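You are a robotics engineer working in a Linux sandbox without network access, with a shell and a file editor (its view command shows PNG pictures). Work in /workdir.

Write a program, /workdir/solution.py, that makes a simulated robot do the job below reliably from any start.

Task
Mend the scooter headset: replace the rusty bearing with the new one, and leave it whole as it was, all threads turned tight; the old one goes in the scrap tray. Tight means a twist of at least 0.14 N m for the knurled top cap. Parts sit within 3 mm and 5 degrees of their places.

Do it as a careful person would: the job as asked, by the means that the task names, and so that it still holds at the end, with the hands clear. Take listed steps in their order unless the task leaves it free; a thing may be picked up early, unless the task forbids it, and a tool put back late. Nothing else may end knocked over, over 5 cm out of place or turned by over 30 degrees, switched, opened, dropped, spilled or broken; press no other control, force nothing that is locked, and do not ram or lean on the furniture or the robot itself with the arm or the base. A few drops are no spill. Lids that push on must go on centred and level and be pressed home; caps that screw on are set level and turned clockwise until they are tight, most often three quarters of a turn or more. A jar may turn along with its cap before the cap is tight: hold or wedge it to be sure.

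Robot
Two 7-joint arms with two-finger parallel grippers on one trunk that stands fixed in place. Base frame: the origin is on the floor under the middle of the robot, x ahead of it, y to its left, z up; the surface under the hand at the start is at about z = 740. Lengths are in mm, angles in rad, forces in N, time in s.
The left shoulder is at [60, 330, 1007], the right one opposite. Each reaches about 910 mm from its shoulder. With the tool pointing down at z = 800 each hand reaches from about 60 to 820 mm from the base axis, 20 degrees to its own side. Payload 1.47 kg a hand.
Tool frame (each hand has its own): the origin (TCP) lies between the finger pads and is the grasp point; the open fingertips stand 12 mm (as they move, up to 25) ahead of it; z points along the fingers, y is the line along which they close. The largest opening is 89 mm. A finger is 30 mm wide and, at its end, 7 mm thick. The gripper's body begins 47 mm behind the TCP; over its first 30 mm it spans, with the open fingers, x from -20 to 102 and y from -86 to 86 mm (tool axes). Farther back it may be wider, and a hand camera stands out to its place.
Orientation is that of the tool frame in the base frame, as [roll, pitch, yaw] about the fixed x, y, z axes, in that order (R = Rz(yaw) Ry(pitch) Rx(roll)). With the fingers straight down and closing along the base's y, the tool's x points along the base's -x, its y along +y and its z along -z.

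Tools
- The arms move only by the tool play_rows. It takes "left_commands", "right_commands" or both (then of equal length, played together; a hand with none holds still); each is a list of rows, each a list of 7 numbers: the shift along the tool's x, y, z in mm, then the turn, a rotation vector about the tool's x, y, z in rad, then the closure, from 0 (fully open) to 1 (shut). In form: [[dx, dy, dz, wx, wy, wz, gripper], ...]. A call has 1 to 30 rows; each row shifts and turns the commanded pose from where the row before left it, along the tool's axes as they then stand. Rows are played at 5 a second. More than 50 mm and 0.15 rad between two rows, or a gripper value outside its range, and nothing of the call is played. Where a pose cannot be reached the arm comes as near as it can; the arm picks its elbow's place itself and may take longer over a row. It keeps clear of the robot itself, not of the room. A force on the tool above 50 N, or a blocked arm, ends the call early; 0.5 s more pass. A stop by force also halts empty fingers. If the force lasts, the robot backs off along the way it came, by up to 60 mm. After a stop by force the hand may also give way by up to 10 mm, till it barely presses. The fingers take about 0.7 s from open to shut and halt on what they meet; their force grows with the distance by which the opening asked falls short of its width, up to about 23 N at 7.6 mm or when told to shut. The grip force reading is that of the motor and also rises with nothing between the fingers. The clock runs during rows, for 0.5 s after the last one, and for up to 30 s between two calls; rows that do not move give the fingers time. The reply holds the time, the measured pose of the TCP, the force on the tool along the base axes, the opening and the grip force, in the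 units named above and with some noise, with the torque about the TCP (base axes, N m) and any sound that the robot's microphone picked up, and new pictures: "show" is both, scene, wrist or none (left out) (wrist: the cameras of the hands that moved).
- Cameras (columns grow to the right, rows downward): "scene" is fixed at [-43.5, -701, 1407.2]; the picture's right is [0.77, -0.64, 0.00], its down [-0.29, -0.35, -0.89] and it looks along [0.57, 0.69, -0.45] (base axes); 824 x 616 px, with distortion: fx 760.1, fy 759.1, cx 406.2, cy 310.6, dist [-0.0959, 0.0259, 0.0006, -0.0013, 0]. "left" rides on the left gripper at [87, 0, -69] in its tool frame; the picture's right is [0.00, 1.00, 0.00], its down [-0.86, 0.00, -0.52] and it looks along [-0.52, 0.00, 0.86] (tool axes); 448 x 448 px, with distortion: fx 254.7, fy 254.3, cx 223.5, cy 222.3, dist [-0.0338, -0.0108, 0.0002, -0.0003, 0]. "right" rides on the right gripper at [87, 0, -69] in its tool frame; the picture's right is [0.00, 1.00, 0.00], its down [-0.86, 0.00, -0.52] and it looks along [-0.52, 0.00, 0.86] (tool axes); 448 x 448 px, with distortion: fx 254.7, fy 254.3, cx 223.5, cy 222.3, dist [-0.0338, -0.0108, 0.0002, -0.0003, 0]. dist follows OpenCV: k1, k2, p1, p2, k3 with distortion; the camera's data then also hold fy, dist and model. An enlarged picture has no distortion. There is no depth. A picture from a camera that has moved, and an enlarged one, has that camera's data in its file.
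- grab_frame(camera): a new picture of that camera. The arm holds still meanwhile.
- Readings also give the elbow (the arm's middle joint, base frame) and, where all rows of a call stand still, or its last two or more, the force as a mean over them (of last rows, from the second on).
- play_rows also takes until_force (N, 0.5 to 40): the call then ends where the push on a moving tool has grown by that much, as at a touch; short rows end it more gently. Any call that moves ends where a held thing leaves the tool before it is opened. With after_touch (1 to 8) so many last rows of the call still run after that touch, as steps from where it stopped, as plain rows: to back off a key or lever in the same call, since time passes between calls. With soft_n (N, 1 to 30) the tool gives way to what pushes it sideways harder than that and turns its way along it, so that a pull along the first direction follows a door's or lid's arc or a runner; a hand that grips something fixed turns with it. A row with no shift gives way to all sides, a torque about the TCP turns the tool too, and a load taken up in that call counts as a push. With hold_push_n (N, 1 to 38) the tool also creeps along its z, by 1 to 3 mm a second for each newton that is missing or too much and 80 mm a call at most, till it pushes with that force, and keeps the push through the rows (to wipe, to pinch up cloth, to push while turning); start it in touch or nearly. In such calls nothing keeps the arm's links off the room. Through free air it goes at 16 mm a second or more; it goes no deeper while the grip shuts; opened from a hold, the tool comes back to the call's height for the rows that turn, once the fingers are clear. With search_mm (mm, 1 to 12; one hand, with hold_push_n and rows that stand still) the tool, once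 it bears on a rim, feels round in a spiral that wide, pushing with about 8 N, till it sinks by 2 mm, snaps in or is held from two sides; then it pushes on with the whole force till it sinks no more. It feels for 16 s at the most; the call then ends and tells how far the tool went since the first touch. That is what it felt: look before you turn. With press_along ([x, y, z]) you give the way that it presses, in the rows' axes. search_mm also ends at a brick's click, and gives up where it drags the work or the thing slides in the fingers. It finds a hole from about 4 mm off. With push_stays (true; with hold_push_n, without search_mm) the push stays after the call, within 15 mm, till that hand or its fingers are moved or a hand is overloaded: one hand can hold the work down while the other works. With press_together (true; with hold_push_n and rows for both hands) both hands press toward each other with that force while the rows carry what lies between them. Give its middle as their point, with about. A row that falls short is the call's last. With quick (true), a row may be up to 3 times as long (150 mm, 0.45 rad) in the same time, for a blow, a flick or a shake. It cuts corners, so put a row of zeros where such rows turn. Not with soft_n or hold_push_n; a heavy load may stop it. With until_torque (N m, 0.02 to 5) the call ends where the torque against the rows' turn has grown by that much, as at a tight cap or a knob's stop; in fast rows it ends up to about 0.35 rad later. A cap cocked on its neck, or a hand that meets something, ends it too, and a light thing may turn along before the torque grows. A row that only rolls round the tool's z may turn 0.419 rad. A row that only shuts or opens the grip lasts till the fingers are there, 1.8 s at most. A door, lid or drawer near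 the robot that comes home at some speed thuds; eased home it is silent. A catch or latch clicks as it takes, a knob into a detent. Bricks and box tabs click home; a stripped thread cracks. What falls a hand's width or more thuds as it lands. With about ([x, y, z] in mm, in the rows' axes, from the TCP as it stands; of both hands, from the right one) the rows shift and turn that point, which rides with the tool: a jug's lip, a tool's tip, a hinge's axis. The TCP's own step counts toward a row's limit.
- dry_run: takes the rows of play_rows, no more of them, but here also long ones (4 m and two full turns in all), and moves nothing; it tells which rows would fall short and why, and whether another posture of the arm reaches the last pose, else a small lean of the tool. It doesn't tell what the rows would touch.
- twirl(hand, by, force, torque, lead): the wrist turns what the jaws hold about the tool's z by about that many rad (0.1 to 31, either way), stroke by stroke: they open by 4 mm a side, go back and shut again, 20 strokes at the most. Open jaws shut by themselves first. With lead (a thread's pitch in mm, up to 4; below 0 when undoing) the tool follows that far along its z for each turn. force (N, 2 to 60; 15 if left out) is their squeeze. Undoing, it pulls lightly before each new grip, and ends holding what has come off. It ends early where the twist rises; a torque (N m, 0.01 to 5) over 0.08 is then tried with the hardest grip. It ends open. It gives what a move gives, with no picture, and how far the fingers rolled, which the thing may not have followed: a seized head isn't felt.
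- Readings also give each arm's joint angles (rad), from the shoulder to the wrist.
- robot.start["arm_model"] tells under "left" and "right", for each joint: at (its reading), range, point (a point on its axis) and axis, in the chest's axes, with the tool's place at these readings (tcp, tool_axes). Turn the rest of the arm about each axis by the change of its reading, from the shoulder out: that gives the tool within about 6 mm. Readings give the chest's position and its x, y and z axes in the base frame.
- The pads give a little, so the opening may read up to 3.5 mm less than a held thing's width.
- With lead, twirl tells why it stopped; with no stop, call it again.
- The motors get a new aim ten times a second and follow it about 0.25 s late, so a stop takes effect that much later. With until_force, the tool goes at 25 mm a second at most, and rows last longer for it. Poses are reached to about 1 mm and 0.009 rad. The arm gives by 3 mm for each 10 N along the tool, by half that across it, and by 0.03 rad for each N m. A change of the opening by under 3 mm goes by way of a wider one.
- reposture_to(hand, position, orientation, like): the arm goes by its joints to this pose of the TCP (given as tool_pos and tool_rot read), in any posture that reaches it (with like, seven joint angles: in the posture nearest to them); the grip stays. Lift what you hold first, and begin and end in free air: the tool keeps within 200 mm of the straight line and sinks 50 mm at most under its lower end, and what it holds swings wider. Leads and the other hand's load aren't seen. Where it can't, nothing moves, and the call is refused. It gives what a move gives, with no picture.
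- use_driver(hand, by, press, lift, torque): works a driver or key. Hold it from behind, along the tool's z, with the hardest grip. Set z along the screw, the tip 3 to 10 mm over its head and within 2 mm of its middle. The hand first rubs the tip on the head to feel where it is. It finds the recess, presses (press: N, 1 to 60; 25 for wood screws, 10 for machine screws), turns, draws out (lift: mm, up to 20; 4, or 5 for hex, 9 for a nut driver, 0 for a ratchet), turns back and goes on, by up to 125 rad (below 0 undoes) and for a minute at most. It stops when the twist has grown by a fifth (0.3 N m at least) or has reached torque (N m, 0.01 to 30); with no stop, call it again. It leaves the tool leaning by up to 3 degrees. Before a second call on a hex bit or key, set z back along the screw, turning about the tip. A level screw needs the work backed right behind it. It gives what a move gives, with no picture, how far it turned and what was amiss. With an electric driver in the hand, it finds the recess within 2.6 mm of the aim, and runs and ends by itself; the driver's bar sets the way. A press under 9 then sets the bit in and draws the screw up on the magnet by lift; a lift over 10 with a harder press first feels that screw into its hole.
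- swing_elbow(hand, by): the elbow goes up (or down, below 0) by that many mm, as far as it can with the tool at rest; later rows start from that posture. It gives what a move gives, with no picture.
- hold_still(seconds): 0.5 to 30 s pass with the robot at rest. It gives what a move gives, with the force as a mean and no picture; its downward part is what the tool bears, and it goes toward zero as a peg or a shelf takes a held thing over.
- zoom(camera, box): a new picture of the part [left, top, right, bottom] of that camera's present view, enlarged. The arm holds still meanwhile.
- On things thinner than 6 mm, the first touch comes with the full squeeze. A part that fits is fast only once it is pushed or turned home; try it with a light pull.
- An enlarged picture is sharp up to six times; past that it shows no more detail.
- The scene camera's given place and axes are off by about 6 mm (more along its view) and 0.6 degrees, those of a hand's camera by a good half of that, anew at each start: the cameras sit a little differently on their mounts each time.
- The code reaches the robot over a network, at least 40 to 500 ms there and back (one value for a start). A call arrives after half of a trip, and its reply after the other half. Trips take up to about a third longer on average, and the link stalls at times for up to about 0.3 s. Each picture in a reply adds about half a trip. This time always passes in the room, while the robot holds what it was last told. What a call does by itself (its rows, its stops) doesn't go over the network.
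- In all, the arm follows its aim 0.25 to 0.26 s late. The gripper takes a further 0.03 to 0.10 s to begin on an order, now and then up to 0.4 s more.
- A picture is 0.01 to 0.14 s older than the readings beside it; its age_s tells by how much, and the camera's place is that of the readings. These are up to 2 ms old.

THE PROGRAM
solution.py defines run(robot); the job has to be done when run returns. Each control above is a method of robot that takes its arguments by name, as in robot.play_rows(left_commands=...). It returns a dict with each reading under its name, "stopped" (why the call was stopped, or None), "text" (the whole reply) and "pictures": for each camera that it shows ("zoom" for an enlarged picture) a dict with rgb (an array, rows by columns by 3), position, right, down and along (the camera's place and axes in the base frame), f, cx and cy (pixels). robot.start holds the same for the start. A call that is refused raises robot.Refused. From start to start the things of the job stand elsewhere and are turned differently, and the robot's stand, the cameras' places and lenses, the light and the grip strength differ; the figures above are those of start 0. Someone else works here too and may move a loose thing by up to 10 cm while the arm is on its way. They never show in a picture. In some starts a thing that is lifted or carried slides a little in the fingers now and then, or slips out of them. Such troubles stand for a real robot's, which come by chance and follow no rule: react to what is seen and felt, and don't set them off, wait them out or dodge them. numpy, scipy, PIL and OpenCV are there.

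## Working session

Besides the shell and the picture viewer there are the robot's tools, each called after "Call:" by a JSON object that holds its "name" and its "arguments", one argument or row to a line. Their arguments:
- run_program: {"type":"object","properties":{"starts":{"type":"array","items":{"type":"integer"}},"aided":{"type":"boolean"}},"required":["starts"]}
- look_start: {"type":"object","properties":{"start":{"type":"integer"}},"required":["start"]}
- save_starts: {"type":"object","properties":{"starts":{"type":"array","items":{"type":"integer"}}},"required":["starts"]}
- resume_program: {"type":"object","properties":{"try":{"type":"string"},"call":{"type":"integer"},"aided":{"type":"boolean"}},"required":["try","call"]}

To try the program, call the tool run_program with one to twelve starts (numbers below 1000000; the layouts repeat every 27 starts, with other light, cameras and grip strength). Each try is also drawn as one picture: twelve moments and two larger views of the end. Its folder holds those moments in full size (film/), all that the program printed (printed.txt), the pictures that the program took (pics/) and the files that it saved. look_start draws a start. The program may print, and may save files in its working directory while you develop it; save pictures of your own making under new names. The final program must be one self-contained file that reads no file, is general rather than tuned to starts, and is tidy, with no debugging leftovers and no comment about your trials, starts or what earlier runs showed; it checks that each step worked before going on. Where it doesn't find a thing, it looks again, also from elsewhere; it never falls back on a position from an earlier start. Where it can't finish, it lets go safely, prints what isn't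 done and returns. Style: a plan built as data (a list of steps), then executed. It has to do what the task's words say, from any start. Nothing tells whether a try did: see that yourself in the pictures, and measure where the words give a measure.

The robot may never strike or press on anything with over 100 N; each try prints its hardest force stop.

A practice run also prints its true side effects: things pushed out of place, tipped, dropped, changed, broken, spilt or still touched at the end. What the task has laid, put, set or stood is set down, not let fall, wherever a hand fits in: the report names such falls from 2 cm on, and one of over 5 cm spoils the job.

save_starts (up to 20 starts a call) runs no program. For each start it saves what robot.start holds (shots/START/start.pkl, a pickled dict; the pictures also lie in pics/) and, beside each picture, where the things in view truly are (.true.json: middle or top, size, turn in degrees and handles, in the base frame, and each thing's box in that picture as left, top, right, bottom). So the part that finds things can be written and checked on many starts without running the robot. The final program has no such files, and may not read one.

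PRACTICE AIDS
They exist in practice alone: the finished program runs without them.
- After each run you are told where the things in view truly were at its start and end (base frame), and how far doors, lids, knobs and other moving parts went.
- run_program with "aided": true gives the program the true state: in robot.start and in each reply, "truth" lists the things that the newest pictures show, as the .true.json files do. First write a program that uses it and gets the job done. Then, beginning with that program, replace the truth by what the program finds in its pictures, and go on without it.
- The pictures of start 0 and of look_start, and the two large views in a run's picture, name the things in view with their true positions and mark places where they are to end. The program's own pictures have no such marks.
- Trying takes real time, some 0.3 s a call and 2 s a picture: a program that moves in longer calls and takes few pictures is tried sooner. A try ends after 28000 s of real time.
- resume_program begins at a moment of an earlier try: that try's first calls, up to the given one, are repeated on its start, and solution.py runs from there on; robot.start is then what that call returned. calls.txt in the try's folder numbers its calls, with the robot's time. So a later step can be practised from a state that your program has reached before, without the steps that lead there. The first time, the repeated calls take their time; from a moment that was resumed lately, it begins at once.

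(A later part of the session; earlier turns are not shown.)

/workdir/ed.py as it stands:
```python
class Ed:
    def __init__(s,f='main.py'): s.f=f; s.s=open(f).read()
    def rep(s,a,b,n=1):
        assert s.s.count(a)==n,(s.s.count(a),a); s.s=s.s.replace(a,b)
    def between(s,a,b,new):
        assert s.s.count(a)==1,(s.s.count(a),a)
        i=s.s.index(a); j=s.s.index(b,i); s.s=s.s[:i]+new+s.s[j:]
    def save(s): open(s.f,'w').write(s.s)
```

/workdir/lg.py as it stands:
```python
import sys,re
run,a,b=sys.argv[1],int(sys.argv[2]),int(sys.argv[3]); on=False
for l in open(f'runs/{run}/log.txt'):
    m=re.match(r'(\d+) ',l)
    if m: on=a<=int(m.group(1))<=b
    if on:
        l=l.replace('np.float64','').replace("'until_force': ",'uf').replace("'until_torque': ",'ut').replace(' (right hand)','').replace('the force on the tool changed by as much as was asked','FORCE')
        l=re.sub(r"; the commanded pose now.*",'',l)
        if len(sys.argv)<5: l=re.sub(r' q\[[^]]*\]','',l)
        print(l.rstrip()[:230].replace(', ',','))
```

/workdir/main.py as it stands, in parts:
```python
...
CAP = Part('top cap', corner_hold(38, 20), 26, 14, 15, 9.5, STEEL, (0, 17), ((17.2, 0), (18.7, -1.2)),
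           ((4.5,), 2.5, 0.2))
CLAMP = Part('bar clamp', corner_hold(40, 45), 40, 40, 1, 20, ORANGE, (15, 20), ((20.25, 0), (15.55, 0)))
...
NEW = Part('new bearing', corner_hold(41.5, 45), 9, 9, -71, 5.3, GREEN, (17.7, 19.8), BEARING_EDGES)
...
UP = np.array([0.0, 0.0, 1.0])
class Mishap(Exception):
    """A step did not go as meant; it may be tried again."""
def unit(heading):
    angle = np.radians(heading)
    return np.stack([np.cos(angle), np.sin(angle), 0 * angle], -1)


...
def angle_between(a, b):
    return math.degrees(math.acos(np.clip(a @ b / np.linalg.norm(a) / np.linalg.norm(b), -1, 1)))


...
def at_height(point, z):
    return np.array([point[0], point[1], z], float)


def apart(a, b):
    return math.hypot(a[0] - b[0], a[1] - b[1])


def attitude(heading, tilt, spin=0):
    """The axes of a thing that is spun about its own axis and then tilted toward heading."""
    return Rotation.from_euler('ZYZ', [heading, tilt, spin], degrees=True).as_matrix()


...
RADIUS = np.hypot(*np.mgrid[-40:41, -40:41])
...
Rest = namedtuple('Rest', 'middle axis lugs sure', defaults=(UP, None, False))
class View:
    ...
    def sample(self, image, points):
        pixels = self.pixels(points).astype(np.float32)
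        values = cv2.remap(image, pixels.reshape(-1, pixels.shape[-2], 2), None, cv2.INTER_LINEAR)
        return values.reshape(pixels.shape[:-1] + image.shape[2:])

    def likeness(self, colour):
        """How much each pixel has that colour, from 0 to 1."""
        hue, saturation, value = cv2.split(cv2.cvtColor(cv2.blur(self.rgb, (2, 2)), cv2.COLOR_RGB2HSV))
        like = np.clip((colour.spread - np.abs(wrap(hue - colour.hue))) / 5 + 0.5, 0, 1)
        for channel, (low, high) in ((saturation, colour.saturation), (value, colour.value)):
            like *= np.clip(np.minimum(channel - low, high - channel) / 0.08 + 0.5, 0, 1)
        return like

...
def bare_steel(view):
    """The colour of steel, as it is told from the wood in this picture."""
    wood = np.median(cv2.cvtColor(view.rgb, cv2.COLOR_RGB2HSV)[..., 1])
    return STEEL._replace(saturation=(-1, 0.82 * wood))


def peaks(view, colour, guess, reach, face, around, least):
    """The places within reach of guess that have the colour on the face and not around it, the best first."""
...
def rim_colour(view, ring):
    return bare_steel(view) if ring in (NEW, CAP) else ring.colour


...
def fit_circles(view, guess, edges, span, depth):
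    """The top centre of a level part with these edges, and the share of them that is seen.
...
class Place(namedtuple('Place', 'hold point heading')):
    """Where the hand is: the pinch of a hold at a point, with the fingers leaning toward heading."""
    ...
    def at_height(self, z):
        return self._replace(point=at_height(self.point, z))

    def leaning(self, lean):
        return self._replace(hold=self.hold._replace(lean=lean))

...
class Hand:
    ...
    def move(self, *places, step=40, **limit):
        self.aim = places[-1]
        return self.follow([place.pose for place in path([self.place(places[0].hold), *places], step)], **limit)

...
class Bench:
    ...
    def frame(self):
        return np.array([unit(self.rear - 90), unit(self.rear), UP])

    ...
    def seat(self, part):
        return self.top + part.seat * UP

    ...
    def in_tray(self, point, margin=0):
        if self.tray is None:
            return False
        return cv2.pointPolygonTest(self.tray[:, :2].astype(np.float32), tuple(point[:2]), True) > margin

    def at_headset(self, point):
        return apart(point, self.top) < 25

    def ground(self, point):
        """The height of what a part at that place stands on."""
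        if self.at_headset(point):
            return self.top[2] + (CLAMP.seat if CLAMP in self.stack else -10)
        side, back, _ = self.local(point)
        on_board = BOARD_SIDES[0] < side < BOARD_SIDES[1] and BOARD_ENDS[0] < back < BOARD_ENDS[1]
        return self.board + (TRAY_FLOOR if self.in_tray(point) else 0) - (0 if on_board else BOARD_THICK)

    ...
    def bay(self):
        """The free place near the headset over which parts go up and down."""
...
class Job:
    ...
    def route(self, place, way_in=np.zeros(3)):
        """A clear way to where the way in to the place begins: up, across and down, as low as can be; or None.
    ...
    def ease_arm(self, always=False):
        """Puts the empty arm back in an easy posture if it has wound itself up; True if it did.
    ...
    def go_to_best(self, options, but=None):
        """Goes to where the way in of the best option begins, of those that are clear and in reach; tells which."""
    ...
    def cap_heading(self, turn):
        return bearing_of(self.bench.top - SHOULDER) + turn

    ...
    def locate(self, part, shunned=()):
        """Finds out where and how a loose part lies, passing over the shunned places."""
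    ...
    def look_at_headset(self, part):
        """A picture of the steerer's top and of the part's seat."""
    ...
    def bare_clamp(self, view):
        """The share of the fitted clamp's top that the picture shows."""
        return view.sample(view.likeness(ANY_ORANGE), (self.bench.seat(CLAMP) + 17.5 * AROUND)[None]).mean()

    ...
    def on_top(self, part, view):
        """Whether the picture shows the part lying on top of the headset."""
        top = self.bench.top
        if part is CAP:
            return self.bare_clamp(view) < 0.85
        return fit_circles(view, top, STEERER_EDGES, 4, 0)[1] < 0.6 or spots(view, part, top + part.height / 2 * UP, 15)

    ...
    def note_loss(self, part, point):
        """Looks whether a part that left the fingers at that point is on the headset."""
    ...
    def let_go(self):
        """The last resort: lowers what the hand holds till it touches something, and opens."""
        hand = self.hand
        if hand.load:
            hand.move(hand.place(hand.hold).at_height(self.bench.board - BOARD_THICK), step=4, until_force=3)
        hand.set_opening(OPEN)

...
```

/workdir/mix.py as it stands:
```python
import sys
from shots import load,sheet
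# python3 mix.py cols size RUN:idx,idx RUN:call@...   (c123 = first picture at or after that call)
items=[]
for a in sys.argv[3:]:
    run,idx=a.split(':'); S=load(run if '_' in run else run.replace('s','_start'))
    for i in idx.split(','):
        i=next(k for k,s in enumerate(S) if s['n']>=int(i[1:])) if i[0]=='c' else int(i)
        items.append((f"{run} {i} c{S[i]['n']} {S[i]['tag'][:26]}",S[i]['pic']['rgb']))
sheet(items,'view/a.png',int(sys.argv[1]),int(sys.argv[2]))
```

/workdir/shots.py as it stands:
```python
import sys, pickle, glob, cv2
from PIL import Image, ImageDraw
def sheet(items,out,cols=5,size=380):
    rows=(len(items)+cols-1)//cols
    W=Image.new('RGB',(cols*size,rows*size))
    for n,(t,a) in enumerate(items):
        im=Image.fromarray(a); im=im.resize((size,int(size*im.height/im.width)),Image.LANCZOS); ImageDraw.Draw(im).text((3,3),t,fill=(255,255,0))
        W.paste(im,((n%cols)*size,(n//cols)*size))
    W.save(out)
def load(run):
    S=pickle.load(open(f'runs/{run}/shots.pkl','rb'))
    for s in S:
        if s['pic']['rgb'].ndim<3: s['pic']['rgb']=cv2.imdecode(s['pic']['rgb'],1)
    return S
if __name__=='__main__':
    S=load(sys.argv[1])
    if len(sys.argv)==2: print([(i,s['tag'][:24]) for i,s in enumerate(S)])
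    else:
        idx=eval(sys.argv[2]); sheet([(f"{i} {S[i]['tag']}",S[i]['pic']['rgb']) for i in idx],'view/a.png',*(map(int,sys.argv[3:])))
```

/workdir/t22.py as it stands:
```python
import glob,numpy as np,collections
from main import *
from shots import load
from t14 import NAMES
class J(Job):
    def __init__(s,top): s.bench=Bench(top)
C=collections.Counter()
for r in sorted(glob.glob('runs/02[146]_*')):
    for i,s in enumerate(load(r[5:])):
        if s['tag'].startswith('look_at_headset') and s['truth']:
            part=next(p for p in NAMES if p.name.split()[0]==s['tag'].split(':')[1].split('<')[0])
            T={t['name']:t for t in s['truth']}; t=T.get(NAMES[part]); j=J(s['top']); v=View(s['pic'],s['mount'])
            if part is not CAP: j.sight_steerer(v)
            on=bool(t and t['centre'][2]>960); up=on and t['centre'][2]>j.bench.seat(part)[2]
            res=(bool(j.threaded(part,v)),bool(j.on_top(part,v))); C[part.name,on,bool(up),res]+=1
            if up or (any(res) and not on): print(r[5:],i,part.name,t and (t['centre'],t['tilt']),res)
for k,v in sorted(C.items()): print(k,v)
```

View /workdir/view/a.png

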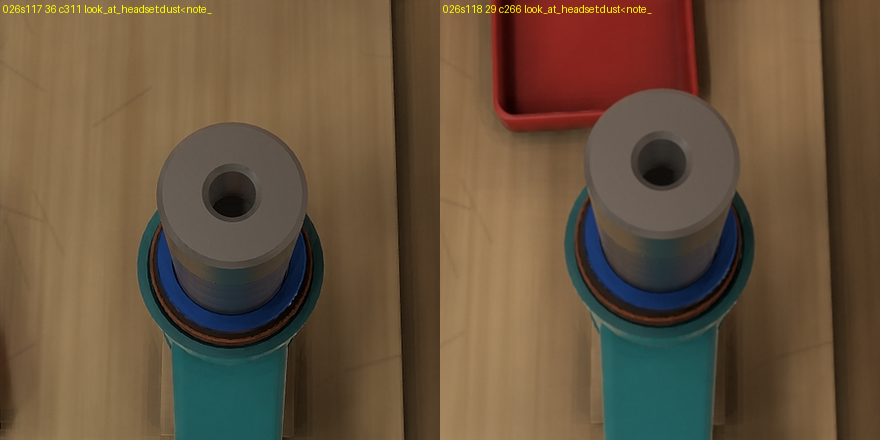

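```bash
cd /workdir; python3 - <<'E'
from ed import Ed
e=Ed()
e.between("    def seated(self, part, view, rise=0):","    def on_top(",'''    def ring_share(self, part, view, rise):
        """The share of a ring's near side that the picture shows that far above its seat."""
        near_side = unit(self.bench.rear + np.arange(-60, 61, 5.0))
        face = np.linspace(part.band[0] + 0.7, part.band[1] - 0.7, 4)[:, None, None] * near_side
        return view.sample(view.likeness(part.colour), self.bench.seat(part) + rise * UP + face).mean()

    def seated(self, part, view):
        """Whether the picture shows the part at its seat."""
        if part is not CAP:
            return self.ring_share(part, view, 0) > 0.4
        top, share = fit_circles(view, self.bench.seat(CAP), CAP.edges, 4, 8)
        return share > 0.3 and apart(top, self.bench.top) < 3 and self.bare_clamp(view) < 0.2

    def threaded(self, part, view):
        """Whether the picture shows the part at its seat or hanging on the steerer above it."""
        rises = np.arange(4, 2 - part.seat, 4)
        return self.seated(part, view) or any(self.ring_share(part, view, rise) > 0.65 for rise in rises)

''')
e.rep("""        hanging = range(10, 10 - int(part.seat), 10) if part in bench.fallen else ()
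""","""        hanging = np.arange(10, 10 - part.seat, 10) if part in bench.fallen else ()
""")
e.rep("""        else:
            hand.lost = part
            raise Mishap(f'the fingers did not close on the {part.name}')
""","""        else:
            if part in bench.fallen:
                bench.note_loose(part, bench.top)
            raise Mishap(f'the fingers did not close on the {part.name}')
""")
e.rep("""    def post(self, top, radius):
""","""    def note_loose(self, part, point):
        self.stack = [other for other in self.stack if other is not part]
        self.lying[part] = Rest(at_height(point, self.ground(point) + part.height / 2))

    def post(self, top, radius):
""")
e.between("    def note_loss(self, part, point):","    def let_go(",'''    def note_loss(self, part, point):
        """Looks whether a part that left the fingers at that point is on the headset."""
        bench = self.bench
        self.hand.lost = None
        bench.note_loose(part, bench.bay() if bench.at_headset(point) else point)
        view = self.look_at_headset(part)
        if self.threaded(part, view):
            bench.stack.append(part)
            del bench.lying[part]
        elif self.on_top(part, view):
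            bench.note_loose(part, bench.top)

''')
e.rep("""                guess = rest.middle
        raise Mishap(f'the {part.name} is not to be found')
""","""                guess = rest.middle
        if part in bench.fallen:
            self.note_loss(part, bench.top)
        raise Mishap(f'the {part.name} is not to be found')
""")
e.save()
E
OMP_NUM_THREADS=1 python3 t22.py | head -9; grep -n "def carry_height" -B2 -A5 main.py;  grep -n "def fixtures" -A6 main.py
```

```text
024_start101 28 purple spacer ([624.0, -31.0, 1056.0], 30) (False, True)
024_start102 37 gold spacer ([619.0, -30.0, 1055.0], 33) (False, True)
026_start121 49 dust cover ([522.0, -33.0, 1052.0], 15) (True, True)
026_start121 50 dust cover ([522.0, -33.0, 1052.0], 15) (True, True)
026_start121 51 dust cover ([522.0, -33.0, 1052.0], 15) (True, True)
026_start121 52 dust cover ([522.0, -33.0, 1052.0], 15) (True, True)
026_start121 53 dust cover ([522.0, -33.0, 1052.0], 15) (True, True)
026_start121 54 dust cover ([522.0, -33.0, 1052.0], 15) (True, True)
('bar clamp', False, False, (False, False)) 15
817-        return self.top + part.seat * UP
818-
819:    def carry_height(self, part):
820-        """Height of the pinch at which the part passes over the headset."""
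821-        over = CAP.seat if CAP in self.stack else 0
822-        return self.top[2] + over + 14 + max(part.height - part.grip, 12)
823-
824-    def in_tray(self, point, margin=0):
861:    def fixtures(self, low=False):
862-        """The blocks that the hand must never touch; the board is one of them if the hand is to go beside it."""
863-        headset = self.post(self.seat(CAP) if CAP in self.stack else self.top, 20)
864-        board = (BOARD_SIDES, BOARD_ENDS, (-BOARD_THICK, 0), 0)
865-        return block_table([*SCOOTER, *OUT_OF_BOUNDS, headset, *[board] * low])
866-
867-    def clutter(self, but=None):
```

```bash
cd /workdir; awk 'length>120 {print FILENAME":"FNR": "length": "$0}' main.py; python3 -m pyflakes main.py 2>&1 | head; python3 - <<'E'
import ast,re,collections
s=open('main.py').read(); t=ast.parse(s)
names=[n.name for n in ast.walk(t) if isinstance(n,(ast.FunctionDef,ast.ClassDef))]+[x.id for n in t.body if isinstance(n,ast.Assign) for tg in n.targets for x in ast.walk(tg) if isinstance(x,ast.Name)]
names+=[n.attr for n in ast.walk(t) if isinstance(n,ast.Attribute) and isinstance(n.ctx,ast.Store)]
print([n for n in set(names) if len(re.findall(r'\b'+n+r'\b',s))<2])
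E
```

```text
main.py:251: 123:     return peaks(view, rim_colour(view, ring), guess, reach, RADIUS < radius, (np.abs(RADIUS - radius - 9) < 4,) * 2, 0.13)
main.py:474: 121:     sure = share > 0.4 and abs(top[2] - level) < 5 and (part is not CLAMP or angle_between(view.position - top, UP) < 15)
main.py:523: 124:         found += [Place(b.hold._replace(lean=a.hold.lean + lean * share), a.point + shift * share, a.heading + turn * share)
main.py:1109: 123:         for rise, side, slant, turn in product(rises, (0, 60, -60, 130, -130, 220), (0, 0.3, 0.8), (0, -30, -60, -90, 30)):
main.py:1113: 123:             place = Place(hold, target + rise * UP + side * bench.frame[0] - slant * (rise + 137) * unit(heading), heading)
main.py:1554: 122:         if hand.move(Place(CAP.hold, bench.seat(CAP) - (CAP.grip - 1) * UP, self.cap_heading(0)), step=10, until_force=8):
python3.13: No module named pyflakes
['run']
```

```bash
cd /workdir; python3 - <<'E'
from ed import Ed
e=Ed()
e.rep('''def rim_colour(view, ring):
    return bare_steel(view) if ring in (NEW, CAP) else ring.colour


def patches(view, ring, guess, reach):
    """The places that look like the ring in any attitude."""
    radius = ring.hold.width / 2
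    return peaks(view, rim_colour(view, ring), guess, reach, RADIUS < radius, (np.abs(RADIUS - radius - 9) < 4,) * 2, 0.13)
''','''def rim_colour(view, part):
    return bare_steel(view) if part in (NEW, CAP) else part.colour


def patches(view, part, guess, reach):
    """The places that look like the part in any attitude."""
    radius = part.hold.width / 2
    halo = np.abs(RADIUS - radius - 9) < 4
    return peaks(view, rim_colour(view, part), guess, reach, RADIUS < radius, (halo, halo), 0.13)
''')
e.rep('''    sure = share > 0.4 and abs(top[2] - level) < 5 and (part is not CLAMP or angle_between(view.position - top, UP) < 15)
''','''    squarely = part is not CLAMP or angle_between(view.position - top, UP) < 15
    sure = share > 0.4 and abs(top[2] - level) < 5 and squarely
''')
e.rep('''        found += [Place(b.hold._replace(lean=a.hold.lean + lean * share), a.point + shift * share, a.heading + turn * share)
                  for share in np.linspace(0, 1, count + 1)[1:]]
''','''        found += [Place(b.hold, a.point + shift * share, a.heading + turn * share).leaning(a.hold.lean + lean * share)
                  for share in np.linspace(0, 1, count + 1)[1:]]
''')
e.rep('''        for rise, side, slant, turn in product(rises, (0, 60, -60, 130, -130, 220), (0, 0.3, 0.8), (0, -30, -60, -90, 30)):
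''','''        sides, slants, turns = (0, 60, -60, 130, -130, 220), (0, 0.3, 0.8), (0, -30, -60, -90, 30)
        for rise, side, slant, turn in product(rises, sides, slants, turns):
''')
e.rep('''            place = Place(hold, target + rise * UP + side * bench.frame[0] - slant * (rise + 137) * unit(heading), heading)
''','''            away = side * bench.frame[0] - slant * (rise + EYE_HEIGHT) * unit(heading)
            place = Place(hold, target + rise * UP + away, heading)
''')
e.rep('''WRIST_BACK = 247                  # from the TCP back to the wrist
''','''WRIST_BACK = 247                  # from the TCP back to the wrist
EYE_HEIGHT = 137                  # the camera stands this far over a ring in the fingers
''')
e.rep('''        if hand.move(Place(CAP.hold, bench.seat(CAP) - (CAP.grip - 1) * UP, self.cap_heading(0)), step=10, until_force=8):
''','''        round_cap = Place(CAP.hold, bench.seat(CAP) - (CAP.grip - 1) * UP, self.cap_heading(0))
        if hand.move(round_cap, step=10, until_force=8):
''')
e.rep('''        way = self.route(place) or self.ease_arm(always=True) and self.route(place)
        if not way:
''','''        way = self.route(place)
        if way is None and self.ease_arm(always=True):
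            way = self.route(place)
        if way is None:
''')
e.rep('''        if self.go_to_best(options) or self.ease_arm() and self.go_to_best(options):
''','''        if self.go_to_best(options) or (self.ease_arm() and self.go_to_best(options)):
''')
e.rep('''        if abs((turn @ rest.axis)[2]) < 0.85 and lean == place.hold.lean or abs((turn @ rest.axis)[2]) < 0.2:
''','''        if abs((turn @ rest.axis)[2]) < (0.85 if lean == place.hold.lean else 0.2):
''')
e.rep("bench.in_tray(spot) or distance and apart(spot, bay) < 65:","bench.in_tray(spot) or (distance and apart(spot, bay) < 65):")
e.rep("if not (seen and bench.in_tray(middle) or bench.in_tray(self.locate(part).middle)):","if not (seen and bench.in_tray(middle)) and not bench.in_tray(self.locate(part).middle):")
e.save()
E
awk 'length>120' main.py; cp main.py main_v5b.py; cat main.py dev.py > solution.py; python3 -c "import solution"
```

```text
(no output)
```

Call:
{"name": "run_program", "arguments": {
  "starts": [302,303,304,305,306,307,308,309,310,311,312,313]
}}

```text
start 302: the program ran to its end; ended at 1221 s after 609 calls; force stops 0; side effects: none; picture: runs/027_start302/film.png
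truly, at the start (base frame, mm): new bearing middle [311.0, 166.0, 766.0], turned -90.0 degrees; black dust cover middle [471.0, 16.0, 993.0], turned -90.0 degrees; gold headset spacer middle [471.0, 16.0, 1004.0], turned -90.0 degrees; purple headset spacer middle [471.0, 16.0, 1013.0], turned -90.0 degrees; orange bar clamp middle [471.0, 11.0, 1038.0], turned -90.0 degrees; knurled top cap middle [471.0, 16.0, 1059.0], turned -90.0 degrees; rusty bearing middle [471.0, 16.0, 981.0], turned -90.0 degrees; scrap tray top [439.0, 169.0, 756.0], turned 10.0 degrees; teal scooter middle [471.0, -194.0, 906.0], turned -90.0 degrees
truly, at the end (base frame, mm): new bearing middle [472.0, 17.0, 981.0], turned -101.0 degrees; black dust cover middle [472.0, 17.0, 993.0], turned -102.0 degrees; gold headset spacer middle [472.0, 17.0, 1003.0], turned -90.0 degrees; purple headset spacer middle [472.0, 17.0, 1013.0], turned -90.0 degrees; orange bar clamp middle [472.0, 12.0, 1038.0], turned -90.0 degrees; knurled top cap middle [472.0, 17.0, 1059.0], turned 25.0 degrees; rusty bearing middle [438.0, 170.0, 760.0], turned -161.0 degrees; scrap tray top [439.0, 170.0, 756.0], turned 10.0 degrees; teal scooter middle [472.0, -193.0, 906.0], turned -90.0 degrees
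The headset is mended.
calls 609 pics 65 t 1220.4

start 303: the program ran to its end; ended at 1037 s after 568 calls; force stops 0; side effects: none; picture: runs/027_start303/film.png
truly, at the start (base frame, mm): new bearing middle [461.0, 116.0, 766.0], turned -90.0 degrees; black dust cover middle [621.0, -34.0, 993.0], turned -90.0 degrees; gold headset spacer middle [621.0, -34.0, 1004.0], turned -90.0 degrees; purple headset spacer middle [621.0, -34.0, 1013.0], turned -90.0 degrees; orange bar clamp middle [621.0, -39.0, 1038.0], turned -90.0 degrees; knurled top cap middle [621.0, -34.0, 1059.0], turned -90.0 degrees; rusty bearing middle [621.0, -34.0, 981.0], turned -90.0 degrees; scrap tray top [603.0, 105.0, 756.0], turned -168.0 degrees
truly, at the end (base frame, mm): new bearing middle [622.0, -33.0, 981.0], turned -90.0 degrees; black dust cover middle [622.0, -33.0, 993.0], turned -92.0 degrees; gold headset spacer middle [622.0, -34.0, 1004.0], turned -90.0 degrees; purple headset spacer middle [622.0, -34.0, 1013.0], turned -90.0 degrees; orange bar clamp middle [622.0, -39.0, 1038.0], turned -91.0 degrees; knurled top cap middle [622.0, -33.0, 1059.0], turned 31.0 degrees; rusty bearing middle [603.0, 107.0, 760.0], turned -170.0 degrees; scrap tray top [603.0, 105.0, 756.0], turned -168.0 degrees; teal scooter middle [621.0, -243.0, 906.0], turned -90.0 degrees
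The headset is mended.
calls 568 pics 64 t 1037.1

start 304: the program ran to its end; ended at 1078 s after 607 calls; force stops 0; side effects: none; picture: runs/027_start304/film.png
truly, at the start (base frame, mm): new bearing middle [461.0, 116.0, 766.0], turned -90.0 degrees; black dust cover middle [621.0, -34.0, 993.0], turned -90.0 degrees; gold headset spacer middle [621.0, -34.0, 1004.0], turned -90.0 degrees; purple headset spacer middle [621.0, -34.0, 1013.0], turned -90.0 degrees; orange bar clamp middle [621.0, -39.0, 1038.0], turned -90.0 degrees; knurled top cap middle [621.0, -33.0, 1059.0], turned -90.0 degrees; rusty bearing middle [621.0, -34.0, 981.0], turned -90.0 degrees; scrap tray top [606.0, 176.0, 756.0], turned 90.0 degrees
truly, at the end (base frame, mm): new bearing middle [622.0, -33.0, 981.0], turned -90.0 degrees; black dust cover middle [621.0, -33.0, 993.0], turned -94.0 degrees; gold headset spacer middle [621.0, -33.0, 1003.0], turned -89.0 degrees; purple headset spacer middle [621.0, -33.0, 1013.0], turned -89.0 degrees; orange bar clamp middle [621.0, -38.0, 1038.0], turned -89.0 degrees; knurled top cap middle [621.0, -33.0, 1059.0], turned 21.0 degrees; rusty bearing middle [609.0, 176.0, 760.0], turned -170.0 degrees; scrap tray top [608.0, 177.0, 756.0], turned 90.0 degrees; teal scooter middle [621.0, -243.0, 906.0], turned -90.0 degrees
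The headset is mended.
calls 607 pics 67 t 1078.1

start 305: the program ran to its end; ended at 1119 s after 598 calls; force stops 0; side effects: none; picture: runs/027_start305/film.png
truly, at the start (base frame, mm): new bearing middle [461.0, 116.0, 766.0], turned -90.0 degrees; black dust cover middle [621.0, -34.0, 993.0], turned -90.0 degrees; gold headset spacer middle [621.0, -34.0, 1004.0], turned -90.0 degrees; purple headset spacer middle [621.0, -34.0, 1013.0], turned -90.0 degrees; orange bar clamp middle [621.0, -39.0, 1038.0], turned -90.0 degrees; knurled top cap middle [621.0, -34.0, 1059.0], turned -90.0 degrees; rusty bearing middle [621.0, -34.0, 981.0], turned -90.0 degrees; scrap tray top [606.0, 176.0, 756.0], turned 90.0 degrees
truly, at the end (base frame, mm): new bearing middle [622.0, -33.0, 981.0], turned -91.0 degrees; black dust cover middle [622.0, -33.0, 993.0], turned -93.0 degrees; gold headset spacer middle [622.0, -33.0, 1004.0], turned -92.0 degrees; purple headset spacer middle [622.0, -33.0, 1013.0], turned -92.0 degrees; orange bar clamp middle [622.0, -39.0, 1038.0], turned -91.0 degrees; knurled top cap middle [622.0, -33.0, 1059.0], turned 21.0 degrees; rusty bearing middle [607.0, 177.0, 760.0], turned -170.0 degrees; scrap tray top [606.0, 177.0, 756.0], turned 90.0 degrees; teal scooter middle [622.0, -243.0, 906.0], turned -90.0 degrees
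  ! call 313 t595.5 go<bring:new: the new bearing slipped in the fingers
  ! call 407 t752.9 pick_up:gold<take:gold: the gold spacer slipped in the fingers
The headset is mended.
calls 598 pics 69 t 1118.5

start 306: the program ran to its end; ended at 1045 s after 595 calls; force stops 0; side effects: none; picture: runs/027_start306/film.png
truly, at the start (base frame, mm): new bearing middle [311.0, 166.0, 766.0], turned -90.0 degrees; black dust cover middle [471.0, 16.0, 993.0], turned -90.0 degrees; gold headset spacer middle [471.0, 16.0, 1004.0], turned -90.0 degrees; purple headset spacer middle [471.0, 16.0, 1013.0], turned -90.0 degrees; orange bar clamp middle [471.0, 11.0, 1038.0], turned -90.0 degrees; knurled top cap middle [471.0, 16.0, 1059.0], turned -90.0 degrees; rusty bearing middle [471.0, 16.0, 981.0], turned -90.0 degrees; scrap tray top [303.0, 22.0, 756.0], turned 103.0 degrees; teal scooter middle [471.0, -194.0, 906.0], turned -90.0 degrees
truly, at the end (base frame, mm): new bearing middle [470.0, 16.0, 981.0], turned -99.0 degrees; black dust cover middle [470.0, 16.0, 993.0], turned -82.0 degrees; gold headset spacer middle [470.0, 16.0, 1003.0], turned -97.0 degrees; purple headset spacer middle [470.0, 16.0, 1013.0], turned -97.0 degrees; orange bar clamp middle [470.0, 10.0, 1038.0], turned -88.0 degrees; knurled top cap middle [470.0, 16.0, 1059.0], turned 20.0 degrees; rusty bearing middle [303.0, 21.0, 760.0], turned -81.0 degrees; scrap tray top [303.0, 21.0, 756.0], turned 103.0 degrees; teal scooter middle [471.0, -194.0, 906.0], turned -90.0 degrees
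The headset is mended.
calls 595 pics 66 t 1045.3

start 307: the program ran to its end; ended at 1023 s after 597 calls; force stops 0; side effects: none; picture: runs/027_start307/film.png
truly, at the start (base frame, mm): new bearing middle [311.0, 166.0, 766.0], turned -90.0 degrees; black dust cover middle [471.0, 16.0, 993.0], turned -90.0 degrees; gold headset spacer middle [471.0, 16.0, 1004.0], turned -90.0 degrees; purple headset spacer middle [471.0, 16.0, 1013.0], turned -90.0 degrees; orange bar clamp middle [471.0, 11.0, 1038.0], turned -90.0 degrees; knurled top cap middle [471.0, 16.0, 1059.0], turned -90.0 degrees; rusty bearing middle [471.0, 16.0, 981.0], turned -90.0 degrees; scrap tray top [437.0, 184.0, 756.0], turned 94.0 degrees; teal scooter middle [471.0, -194.0, 906.0], turned -90.0 degrees
truly, at the end (base frame, mm): new bearing middle [472.0, 17.0, 981.0], turned -99.0 degrees; black dust cover middle [472.0, 17.0, 993.0], turned -100.0 degrees; gold headset spacer middle [472.0, 17.0, 1004.0], turned -88.0 degrees; purple headset spacer middle [472.0, 17.0, 1013.0], turned -88.0 degrees; orange bar clamp middle [472.0, 11.0, 1038.0], turned -89.0 degrees; knurled top cap middle [472.0, 17.0, 1059.0], turned 20.0 degrees; rusty bearing middle [437.0, 185.0, 760.0], turned -165.0 degrees; scrap tray top [437.0, 185.0, 756.0], turned 94.0 degrees; teal scooter middle [472.0, -193.0, 906.0], turned -90.0 degrees
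The headset is mended.
calls 597 pics 65 t 1023.2

start 308: the program ran to its end; ended at 969 s after 559 calls; force stops 0; side effects: none; picture: runs/027_start308/film.png
truly, at the start (base frame, mm): new bearing middle [411.0, 216.0, 766.0], turned -90.0 degrees; black dust cover middle [571.0, 66.0, 993.0], turned -90.0 degrees; gold headset spacer middle [571.0, 66.0, 1004.0], turned -90.0 degrees; purple headset spacer middle [571.0, 66.0, 1013.0], turned -90.0 degrees; orange bar clamp middle [571.0, 61.0, 1038.0], turned -90.0 degrees; knurled top cap middle [571.0, 67.0, 1059.0], turned -90.0 degrees; rusty bearing middle [571.0, 66.0, 981.0], turned -90.0 degrees; scrap tray top [556.0, 276.0, 756.0], turned 90.0 degrees; teal scooter middle [571.0, -144.0, 906.0], turned -90.0 degrees
truly, at the end (base frame, mm): new bearing middle [571.0, 65.0, 981.0], turned -88.0 degrees; black dust cover middle [571.0, 66.0, 993.0], turned -88.0 degrees; gold headset spacer middle [571.0, 66.0, 1003.0], turned -88.0 degrees; purple headset spacer middle [571.0, 66.0, 1013.0], turned -89.0 degrees; orange bar clamp middle [571.0, 60.0, 1038.0], turned -89.0 degrees; knurled top cap middle [571.0, 66.0, 1059.0], turned 13.0 degrees; rusty bearing middle [555.0, 275.0, 760.0], turned -161.0 degrees; scrap tray top [556.0, 275.0, 756.0], turned 90.0 degrees; teal scooter middle [571.0, -144.0, 906.0], turned -90.0 degrees
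The headset is mended.
calls 559 pics 64 t 969.2

start 309: the program ran to its end; ended at 1102 s after 566 calls; force stops 0; side effects: none; picture: runs/027_start309/film.png
truly, at the start (base frame, mm): new bearing middle [361.0, 116.0, 766.0], turned -90.0 degrees; black dust cover middle [521.0, -34.0, 993.0], turned -90.0 degrees; gold headset spacer middle [521.0, -34.0, 1004.0], turned -90.0 degrees; purple headset spacer middle [521.0, -34.0, 1013.0], turned -90.0 degrees; orange bar clamp middle [521.0, -39.0, 1038.0], turned -90.0 degrees; knurled top cap middle [521.0, -34.0, 1059.0], turned -90.0 degrees; rusty bearing middle [521.0, -34.0, 981.0], turned -90.0 degrees; scrap tray top [506.0, 176.0, 756.0], turned 90.0 degrees; teal scooter middle [521.0, -244.0, 906.0], turned -90.0 degrees
truly, at the end (base frame, mm): new bearing middle [522.0, -33.0, 981.0], turned -91.0 degrees; black dust cover middle [522.0, -33.0, 993.0], turned -92.0 degrees; gold headset spacer middle [522.0, -34.0, 1003.0], turned -91.0 degrees; purple headset spacer middle [522.0, -34.0, 1013.0], turned -91.0 degrees; orange bar clamp middle [522.0, -39.0, 1038.0], turned -90.0 degrees; knurled top cap middle [522.0, -33.0, 1059.0], turned 22.0 degrees; rusty bearing middle [508.0, 177.0, 760.0], turned -170.0 degrees; scrap tray top [506.0, 176.0, 756.0], turned 90.0 degrees; teal scooter middle [521.0, -243.0, 906.0], turned -90.0 degrees
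The headset is mended.
calls 566 pics 64 t 1102.3

start 310: the program ran to its end; ended at 2531 s after 1294 calls; force stops 0; side effects: none; picture: runs/027_start310/film.png
truly, at the start (base frame, mm): new bearing middle [361.0, 116.0, 766.0], turned -90.0 degrees; black dust cover middle [521.0, -34.0, 993.0], turned -90.0 degrees; gold headset spacer middle [521.0, -34.0, 1004.0], turned -90.0 degrees; purple headset spacer middle [521.0, -34.0, 1013.0], turned -90.0 degrees; orange bar clamp middle [521.0, -39.0, 1038.0], turned -90.0 degrees; knurled top cap middle [521.0, -34.0, 1059.0], turned -90.0 degrees; rusty bearing middle [521.0, -34.0, 981.0], turned -90.0 degrees; scrap tray top [348.0, -30.0, 756.0], turned -131.0 degrees; teal scooter middle [521.0, -244.0, 906.0], turned -90.0 degrees
truly, at the end (base frame, mm): new bearing middle [522.0, -33.0, 981.0], turned -90.0 degrees; black dust cover middle [522.0, -33.0, 993.0], turned -89.0 degrees; gold headset spacer middle [522.0, -33.0, 1003.0], turned -89.0 degrees; purple headset spacer middle [522.0, -33.0, 1013.0], turned -89.0 degrees; orange bar clamp middle [522.0, -39.0, 1038.0], turned -90.0 degrees; knurled top cap middle [522.0, -33.0, 1059.0], turned 31.0 degrees; rusty bearing middle [348.0, -29.0, 760.0], turned -91.0 degrees; scrap tray top [348.0, -29.0, 756.0], turned -131.0 degrees; teal scooter middle [522.0, -243.0, 906.0], turned -90.0 degrees
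  ! call 269 t569.4 go<carry_down: the centring ring slipped in the fingers
  ! call 476 t969.1 pick_up:centring<take:centring: the centring ring cannot be taken up
  ! call 687 t1365.4 pick_up:centring<take:centring: the centring ring cannot be taken up
  ! call 897 t1761.9 pick_up:centring<take:centring: the centring ring cannot be taken up
  ! call 1153 t2228.4 go<bring:bar: the bar clamp slipped in the fingers
The headset is mended.
calls 1294 pics 111 t 2531.1

start 311: the program ran to its end; ended at 1504 s after 574 calls; force stops 0; side effects: none; picture: runs/027_start311/film.png
truly, at the start (base frame, mm): new bearing middle [411.0, 116.0, 766.0], turned -90.0 degrees; black dust cover middle [571.0, -34.0, 993.0], turned -90.0 degrees; gold headset spacer middle [571.0, -34.0, 1004.0], turned -90.0 degrees; purple headset spacer middle [571.0, -34.0, 1013.0], turned -90.0 degrees; orange bar clamp middle [571.0, -39.0, 1038.0], turned -90.0 degrees; knurled top cap middle [571.0, -34.0, 1059.0], turned -90.0 degrees; rusty bearing middle [571.0, -34.0, 981.0], turned -90.0 degrees; scrap tray top [550.0, 112.0, 756.0], turned 159.0 degrees; teal scooter middle [571.0, -244.0, 906.0], turned -90.0 degrees
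truly, at the end (base frame, mm): new bearing middle [411.0, 116.0, 766.0], turned -90.0 degrees; blue centring ring middle [423.0, -335.0, 756.0], turned -89.0 degrees; black dust cover middle [417.0, 44.0, 757.0], turned -87.0 degrees; gold headset spacer middle [421.0, -136.0, 757.0], turned -90.0 degrees; purple headset spacer middle [422.0, -197.0, 757.0], turned -90.0 degrees; orange bar clamp middle [421.0, -264.0, 772.0], turned -90.0 degrees; knurled top cap middle [414.0, 225.0, 765.0], turned 17.0 degrees; rusty bearing middle [571.0, -34.0, 981.0], turned -89.0 degrees; scrap tray top [550.0, 112.0, 756.0], turned 159.0 degrees; teal scooter middle [571.0, -244.0, 906.0], turned -90.0 degrees
  ! call 278 t569.1 pull_off:rusty<take:rusty: the rusty bearing is not on the steerer
  ! call 345 t750.9 locate:rusty<scrap:rusty: the rusty bearing is not to be found
  ! call 398 t913.5 locate:rusty<scrap:rusty: the rusty bearing is not to be found
  ! call 457 t1099.3 locate:rusty<scrap:rusty: the rusty bearing is not to be found
  ! call 510 t1261.3 locate:rusty<scrap:rusty: the rusty bearing is not to be found
  ! call 569 t1495.7 locate:rusty<scrap:rusty: the rusty bearing is not to be found
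Stopped because the rusty bearing is not to be found. Not done: put the rusty bearing in the scrap tray; fit the new bearing; fit the centring ring; fit the dust cover; fit the gold spacer; fit the purple spacer; fit the bar clamp; screw the top cap on tight; check the headset
calls 574 pics 111 t 1504.1

start 312: the program ran to its end; ended at 967 s after 570 calls; force stops 0; side effects: none; picture: runs/027_start312/film.png
truly, at the start (base frame, mm): new bearing middle [461.0, 116.0, 766.0], turned -90.0 degrees; black dust cover middle [621.0, -34.0, 993.0], turned -90.0 degrees; gold headset spacer middle [621.0, -34.0, 1004.0], turned -90.0 degrees; purple headset spacer middle [621.0, -34.0, 1013.0], turned -90.0 degrees; orange bar clamp middle [621.0, -39.0, 1038.0], turned -90.0 degrees; knurled top cap middle [621.0, -34.0, 1059.0], turned -90.0 degrees; rusty bearing middle [621.0, -34.0, 981.0], turned -90.0 degrees; scrap tray top [623.0, 102.0, 756.0], turned 173.0 degrees
truly, at the end (base frame, mm): new bearing middle [622.0, -34.0, 981.0], turned -90.0 degrees; black dust cover middle [622.0, -33.0, 993.0], turned -91.0 degrees; gold headset spacer middle [622.0, -34.0, 1003.0], turned -89.0 degrees; purple headset spacer middle [622.0, -33.0, 1013.0], turned -89.0 degrees; orange bar clamp middle [622.0, -39.0, 1038.0], turned -89.0 degrees; knurled top cap middle [622.0, -33.0, 1059.0], turned 24.0 degrees; rusty bearing middle [623.0, 102.0, 760.0], turned 179.0 degrees; scrap tray top [623.0, 102.0, 756.0], turned 173.0 degrees; teal scooter middle [622.0, -243.0, 906.0], turned -90.0 degrees
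The headset is mended.
calls 570 pics 64 t 967.1

start 313: the program ran to its end; ended at 1135 s after 640 calls; force stops 0; side effects: none; picture: runs/027_start313/film.png
truly, at the start (base frame, mm): new bearing middle [461.0, 116.0, 766.0], turned -90.0 degrees; black dust cover middle [621.0, -34.0, 993.0], turned -90.0 degrees; gold headset spacer middle [621.0, -34.0, 1004.0], turned -90.0 degrees; purple headset spacer middle [621.0, -34.0, 1013.0], turned -90.0 degrees; orange bar clamp middle [621.0, -39.0, 1038.0], turned -90.0 degrees; knurled top cap middle [621.0, -33.0, 1059.0], turned -90.0 degrees; rusty bearing middle [621.0, -34.0, 981.0], turned -90.0 degrees; scrap tray top [579.0, 125.0, 756.0], turned -141.0 degrees
truly, at the end (base frame, mm): new bearing middle [622.0, -34.0, 981.0], turned -12.0 degrees; black dust cover middle [622.0, -34.0, 993.0], turned -90.0 degrees; gold headset spacer middle [622.0, -34.0, 1003.0], turned -90.0 degrees; purple headset spacer middle [622.0, -34.0, 1013.0], turned -90.0 degrees; orange bar clamp middle [622.0, -40.0, 1038.0], turned -90.0 degrees; knurled top cap middle [622.0, -34.0, 1059.0], turned 24.0 degrees; rusty bearing middle [578.0, 126.0, 760.0], turned 179.0 degrees; scrap tray top [579.0, 125.0, 756.0], turned -141.0 degrees; teal scooter middle [621.0, -244.0, 906.0], turned -90.0 degrees
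  ! call 249 t459.4 go<carry_down: the centring ring slipped in the fingers
  ! call 339 t612.9 go<bring:centring: the centring ring slipped in the fingers
The headset is mended.
calls 640 pics 75 t 1134.7
```

```bash
cd /workdir
python3 lg.py 027_start311 272 282 | cut -c1-170; grep -n "make_out\|option\|!!!" runs/027_start310/log.txt | sed -n '22,75p' | cut -c1-170
```

```text
273 t561.5 go<inspect 5  p[424.5,-334.1,819.2] h90.6 w88.7 F[0.28,-0.06,-0.11] T-0.04
      option (16,[88.7,45.0,-15.0,0.0],[423.1,-335.7,800.3],91,[0.0,0.0,0.0],None) cpu 0.1
274 PIC 28 inspect<locate:centring
      spots centring ring [422.1,-335.7,760.3]
      fit_circles [422.02,-335.43,760.14] d[-0.1,0.3,-0.2] share 0.94
      make_out centring ring [422.0,-335.4,755.8] axis[0.0,0.0,1.0] lugsFalse sure True
275 t563.9 pull_off:rusty<take:rusty 3  p[424.5,-334.3,818.7] h91.1 w59.6 F[0.13,0.1,-0.02] T0.0
277 t569.1 go<look_at_headset:rusty 19  p[568.7,-92.6,1116.8] h90.8 w59.6 F[0.15,0.03,-0.17] T-0.02
278 PIC 29 look_at_headset:rusty<pull_off:rusty
      fit_circles [568.93,-35.01,1056.29] d[-0.2,0.0,-0.0] share 0.77
!!! the rusty bearing is not on the steerer
279 t571.2 recover 3  p[568.7,-92.8,1116.9] h90.8 w59.6 F[-0.03,0.08,0.12] T0.0
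280 t572.7 recover:rusty 3  p[568.7,-92.8,1116.9] h90.8 w59.6 F[0.0,-0.22,-0.15] T-0.01
282 t575.0 go<look_at_headset:rusty 5  p[570.2,-90.6,1113.2] h90.8 w59.6 F[0.05,-0.09,-0.42] T-0.01
327:      option (40, [88.9, 45.0, -15.0, 0.0], [420.1, -149.8, 861.3], 91, [0.0, 0.0, 0.0], None) cpu 0.1
331:      make_out centring ring [428.0, -150.9, 756.8] axis[-0.0, -0.0, -1.0] lugsFalse sure False
333:      option (179, [37.0, 70.0, -15.0, 18.0], [428.0, -150.9, 753.5], 60, [-0.0, -0.0, -35.0], -45) cpu 0.4
340:      option (40, [88.6, 45.0, -15.0, 0.0], [428.0, -150.9, 861.3], 91, [0.0, 0.0, 0.0], None) cpu 0.1
344:      make_out centring ring [428.4, -150.7, 756.8] axis[-0.0, -0.0, -1.0] lugsFalse sure False
346:      option (430, [37.0, 20.0, -12.0, 18.0], [428.4, -150.7, 753.5], -10, [-0.0, -0.0, -35.0], 20) cpu 0.5
355:      option (2, [37.0, 20.0, -12.0, 18.0], [373.9, -154.5, 750.9], -10, [-0.0, -0.0, -51.3], None) cpu 0.3
365:      option (16, [88.9, 45.0, -15.0, 0.0], [374.5, -155.1, 801.3], 91, [0.0, 0.0, 0.0], None) cpu 0.2
369:      make_out centring ring [374.5, -154.3, 756.8] axis[-0.0, -0.0, -1.0] lugsFalse sure False
371:      option (400, [37.0, 20.0, -12.0, 18.0], [374.5, -154.3, 753.5], 90, [-0.0, -0.0, -35.0], 20) cpu 0.9
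377:      option (2, [37.0, 20.0, -12.0, 18.0], [373.9, -154.5, 750.9], 90, [-0.0, -0.0, -51.3], None) cpu 0.3
384:      option (16, [89.1, 45.0, -15.0, 0.0], [374.7, -154.0, 801.3], 91, [0.0, 0.0, 0.0], None) cpu 0.1
388:      make_out centring ring [375.4, -154.1, 756.8] axis[-0.0, -0.0, -1.0] lugsFalse sure False
390:      option (400, [37.0, 20.0, -12.0, 18.0], [375.4, -154.1, 753.5], 90, [-0.0, -0.0, -35.0], 20) cpu 0.7
396:      option (2, [37.0, 20.0, -12.0, 18.0], [373.9, -154.5, 750.9], 90, [-0.0, -0.0, -51.3], None) cpu 0.3
403:      option (16, [88.8, 45.0, -15.0, 0.0], [373.1, -156.0, 801.3], 91, [0.0, 0.0, 0.0], None) cpu 0.1
407:      make_out centring ring [373.7, -156.1, 756.8] axis[-0.0, -0.0, -1.0] lugsFalse sure False
409:      option (400, [37.0, 20.0, -12.0, 18.0], [373.7, -156.1, 753.5], 90, [-0.0, -0.0, -35.0], 20) cpu 0.8
416:      option (2, [37.0, 20.0, -12.0, 18.0], [373.9, -154.5, 750.9], 90, [-0.0, -0.0, -51.3], None) cpu 0.3
423:      option (16, [88.8, 45.0, -15.0, 0.0], [373.8, -154.8, 801.3], 91, [0.0, 0.0, 0.0], None) cpu 0.1
427:      make_out centring ring [374.3, -155.6, 756.8] axis[-0.0, -0.0, -1.0] lugsFalse sure False
429:      option (400, [37.0, 20.0, -12.0, 18.0], [374.3, -155.6, 753.5], 90, [-0.0, -0.0, -35.0], 20) cpu 0.8
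436:      option (2, [37.0, 20.0, -12.0, 18.0], [373.9, -154.5, 750.9], 90, [-0.0, -0.0, -51.3], None) cpu 0.3
443:      option (16, [89.1, 45.0, -15.0, 0.0], [374.0, -154.3, 801.3], 91, [0.0, 0.0, 0.0], None) cpu 0.1
447:      make_out centring ring [374.7, -153.9, 756.8] axis[-0.0, -0.0, -1.0] lugsFalse sure False
449:      option (400, [37.0, 20.0, -12.0, 18.0], [374.7, -153.9, 753.5], 90, [-0.0, -0.0, -35.0], 20) cpu 0.8
455:      option (2, [37.0, 20.0, -12.0, 18.0], [373.9, -154.5, 750.9], 90, [-0.0, -0.0, -51.3], None) cpu 0.3
462:      option (16, [88.7, 45.0, -15.0, 0.0], [374.8, -154.6, 801.3], 91, [0.0, 0.0, 0.0], None) cpu 0.1
466:      make_out centring ring [375.4, -154.3, 756.8] axis[-0.0, -0.0, -1.0] lugsFalse sure False
468:      option (176, [37.0, 70.0, -15.0, 18.0], [375.4, -154.3, 753.5], 70, [-0.0, -0.0, -35.0], -45) cpu 0.4
478:      option (16, [89.1, 45.0, -15.0, 0.0], [375.4, -154.3, 801.3], 91, [0.0, 0.0, 0.0], None) cpu 0.1
482:      make_out centring ring [375.3, -154.2, 756.8] axis[-0.0, -0.0, -1.0] lugsFalse sure False
484:      option (400, [37.0, 20.0, -12.0, 18.0], [375.3, -154.2, 753.5], 90, [-0.0, -0.0, -35.0], 20) cpu 0.5
492:      option (2, [37.0, 20.0, -12.0, 18.0], [373.9, -154.5, 750.9], 90, [-0.0, -0.0, -51.3], None) cpu 0.3
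499:      option (16, [88.8, 45.0, -15.0, 0.0], [374.6, -153.4, 801.3], 91, [0.0, 0.0, 0.0], None) cpu 0.1
503:      make_out centring ring [375.3, -153.5, 756.8] axis[-0.0, -0.0, -1.0] lugsFalse sure False
505:      option (400, [37.0, 20.0, -12.0, 18.0], [375.3, -153.5, 753.5], 90, [-0.0, -0.0, -35.0], 20) cpu 0.4
514:      option (2, [37.0, 20.0, -12.0, 18.0], [373.9, -154.5, 750.9], 90, [-0.0, -0.0, -51.3], None) cpu 0.3
521:      option (16, [89.0, 45.0, -15.0, 0.0], [373.2, -155.1, 801.3], 91, [0.0, 0.0, 0.0], None) cpu 0.1
525:      make_out centring ring [374.0, -155.0, 756.8] axis[-0.0, -0.0, -1.0] lugsFalse sure False
527:      option (400, [37.0, 20.0, -12.0, 18.0], [374.0, -155.0, 753.5], 90, [-0.0, -0.0, -35.0], 20) cpu 0.5
533:      option (2, [37.0, 20.0, -12.0, 18.0], [373.9, -154.5, 750.9], 90, [-0.0, -0.0, -51.3], None) cpu 0.3
540:      option (16, [88.9, 45.0, -15.0, 0.0], [373.9, -154.6, 801.3], 91, [0.0, 0.0, 0.0], None) cpu 0.1
544:      make_out centring ring [374.6, -154.0, 756.8] axis[-0.0, -0.0, -1.0] lugsFalse sure False
546:      option (400, [37.0, 20.0, -12.0, 18.0], [374.6, -154.0, 753.5], 90, [-0.0, -0.0, -35.0], 20) cpu 0.5
552:      option (2, [37.0, 20.0, -12.0, 18.0], [373.9, -154.5, 750.9], 90, [-0.0, -0.0, -51.3], None) cpu 0.3
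557:!!! the centring ring cannot be taken up
563:      option (16, [88.9, 45.0, -15.0, 0.0], [374.8, -154.3, 801.3], 91, [0.0, 0.0, 0.0], None) cpu 0.1
567:      make_out centring ring [375.6, -154.3, 756.8] axis[-0.0, -0.0, -1.0] lugsFalse sure False
569:      option (176, [37.0, 70.0, -15.0, 18.0], [375.6, -154.3, 753.5], 70, [-0.0, -0.0, -35.0], -45) cpu 0.4
579:      option (16, [88.9, 45.0, -15.0, 0.0], [375.6, -154.3, 801.3], 91, [0.0, 0.0, 0.0], None) cpu 0.1
583:      make_out centring ring [375.7, -154.3, 756.8] axis[-0.0, -0.0, -1.0] lugsFalse sure False
585:      option (400, [37.0, 20.0, -12.0, 18.0], [375.7, -154.3, 753.5], 90, [-0.0, -0.0, -35.0], 20) cpu 0.5
594:      option (2, [37.0, 20.0, -12.0, 18.0], [373.9, -154.5, 750.9], 90, [-0.0, -0.0, -51.3], None) cpu 0.3
```

```bash
cd /workdir; python3 mix.py 4 370 027s311:c276,c282 027s310:c275,c280,c296,c313,c330,c347,c364,c381,c900,c930
```

```text
(no output)
```

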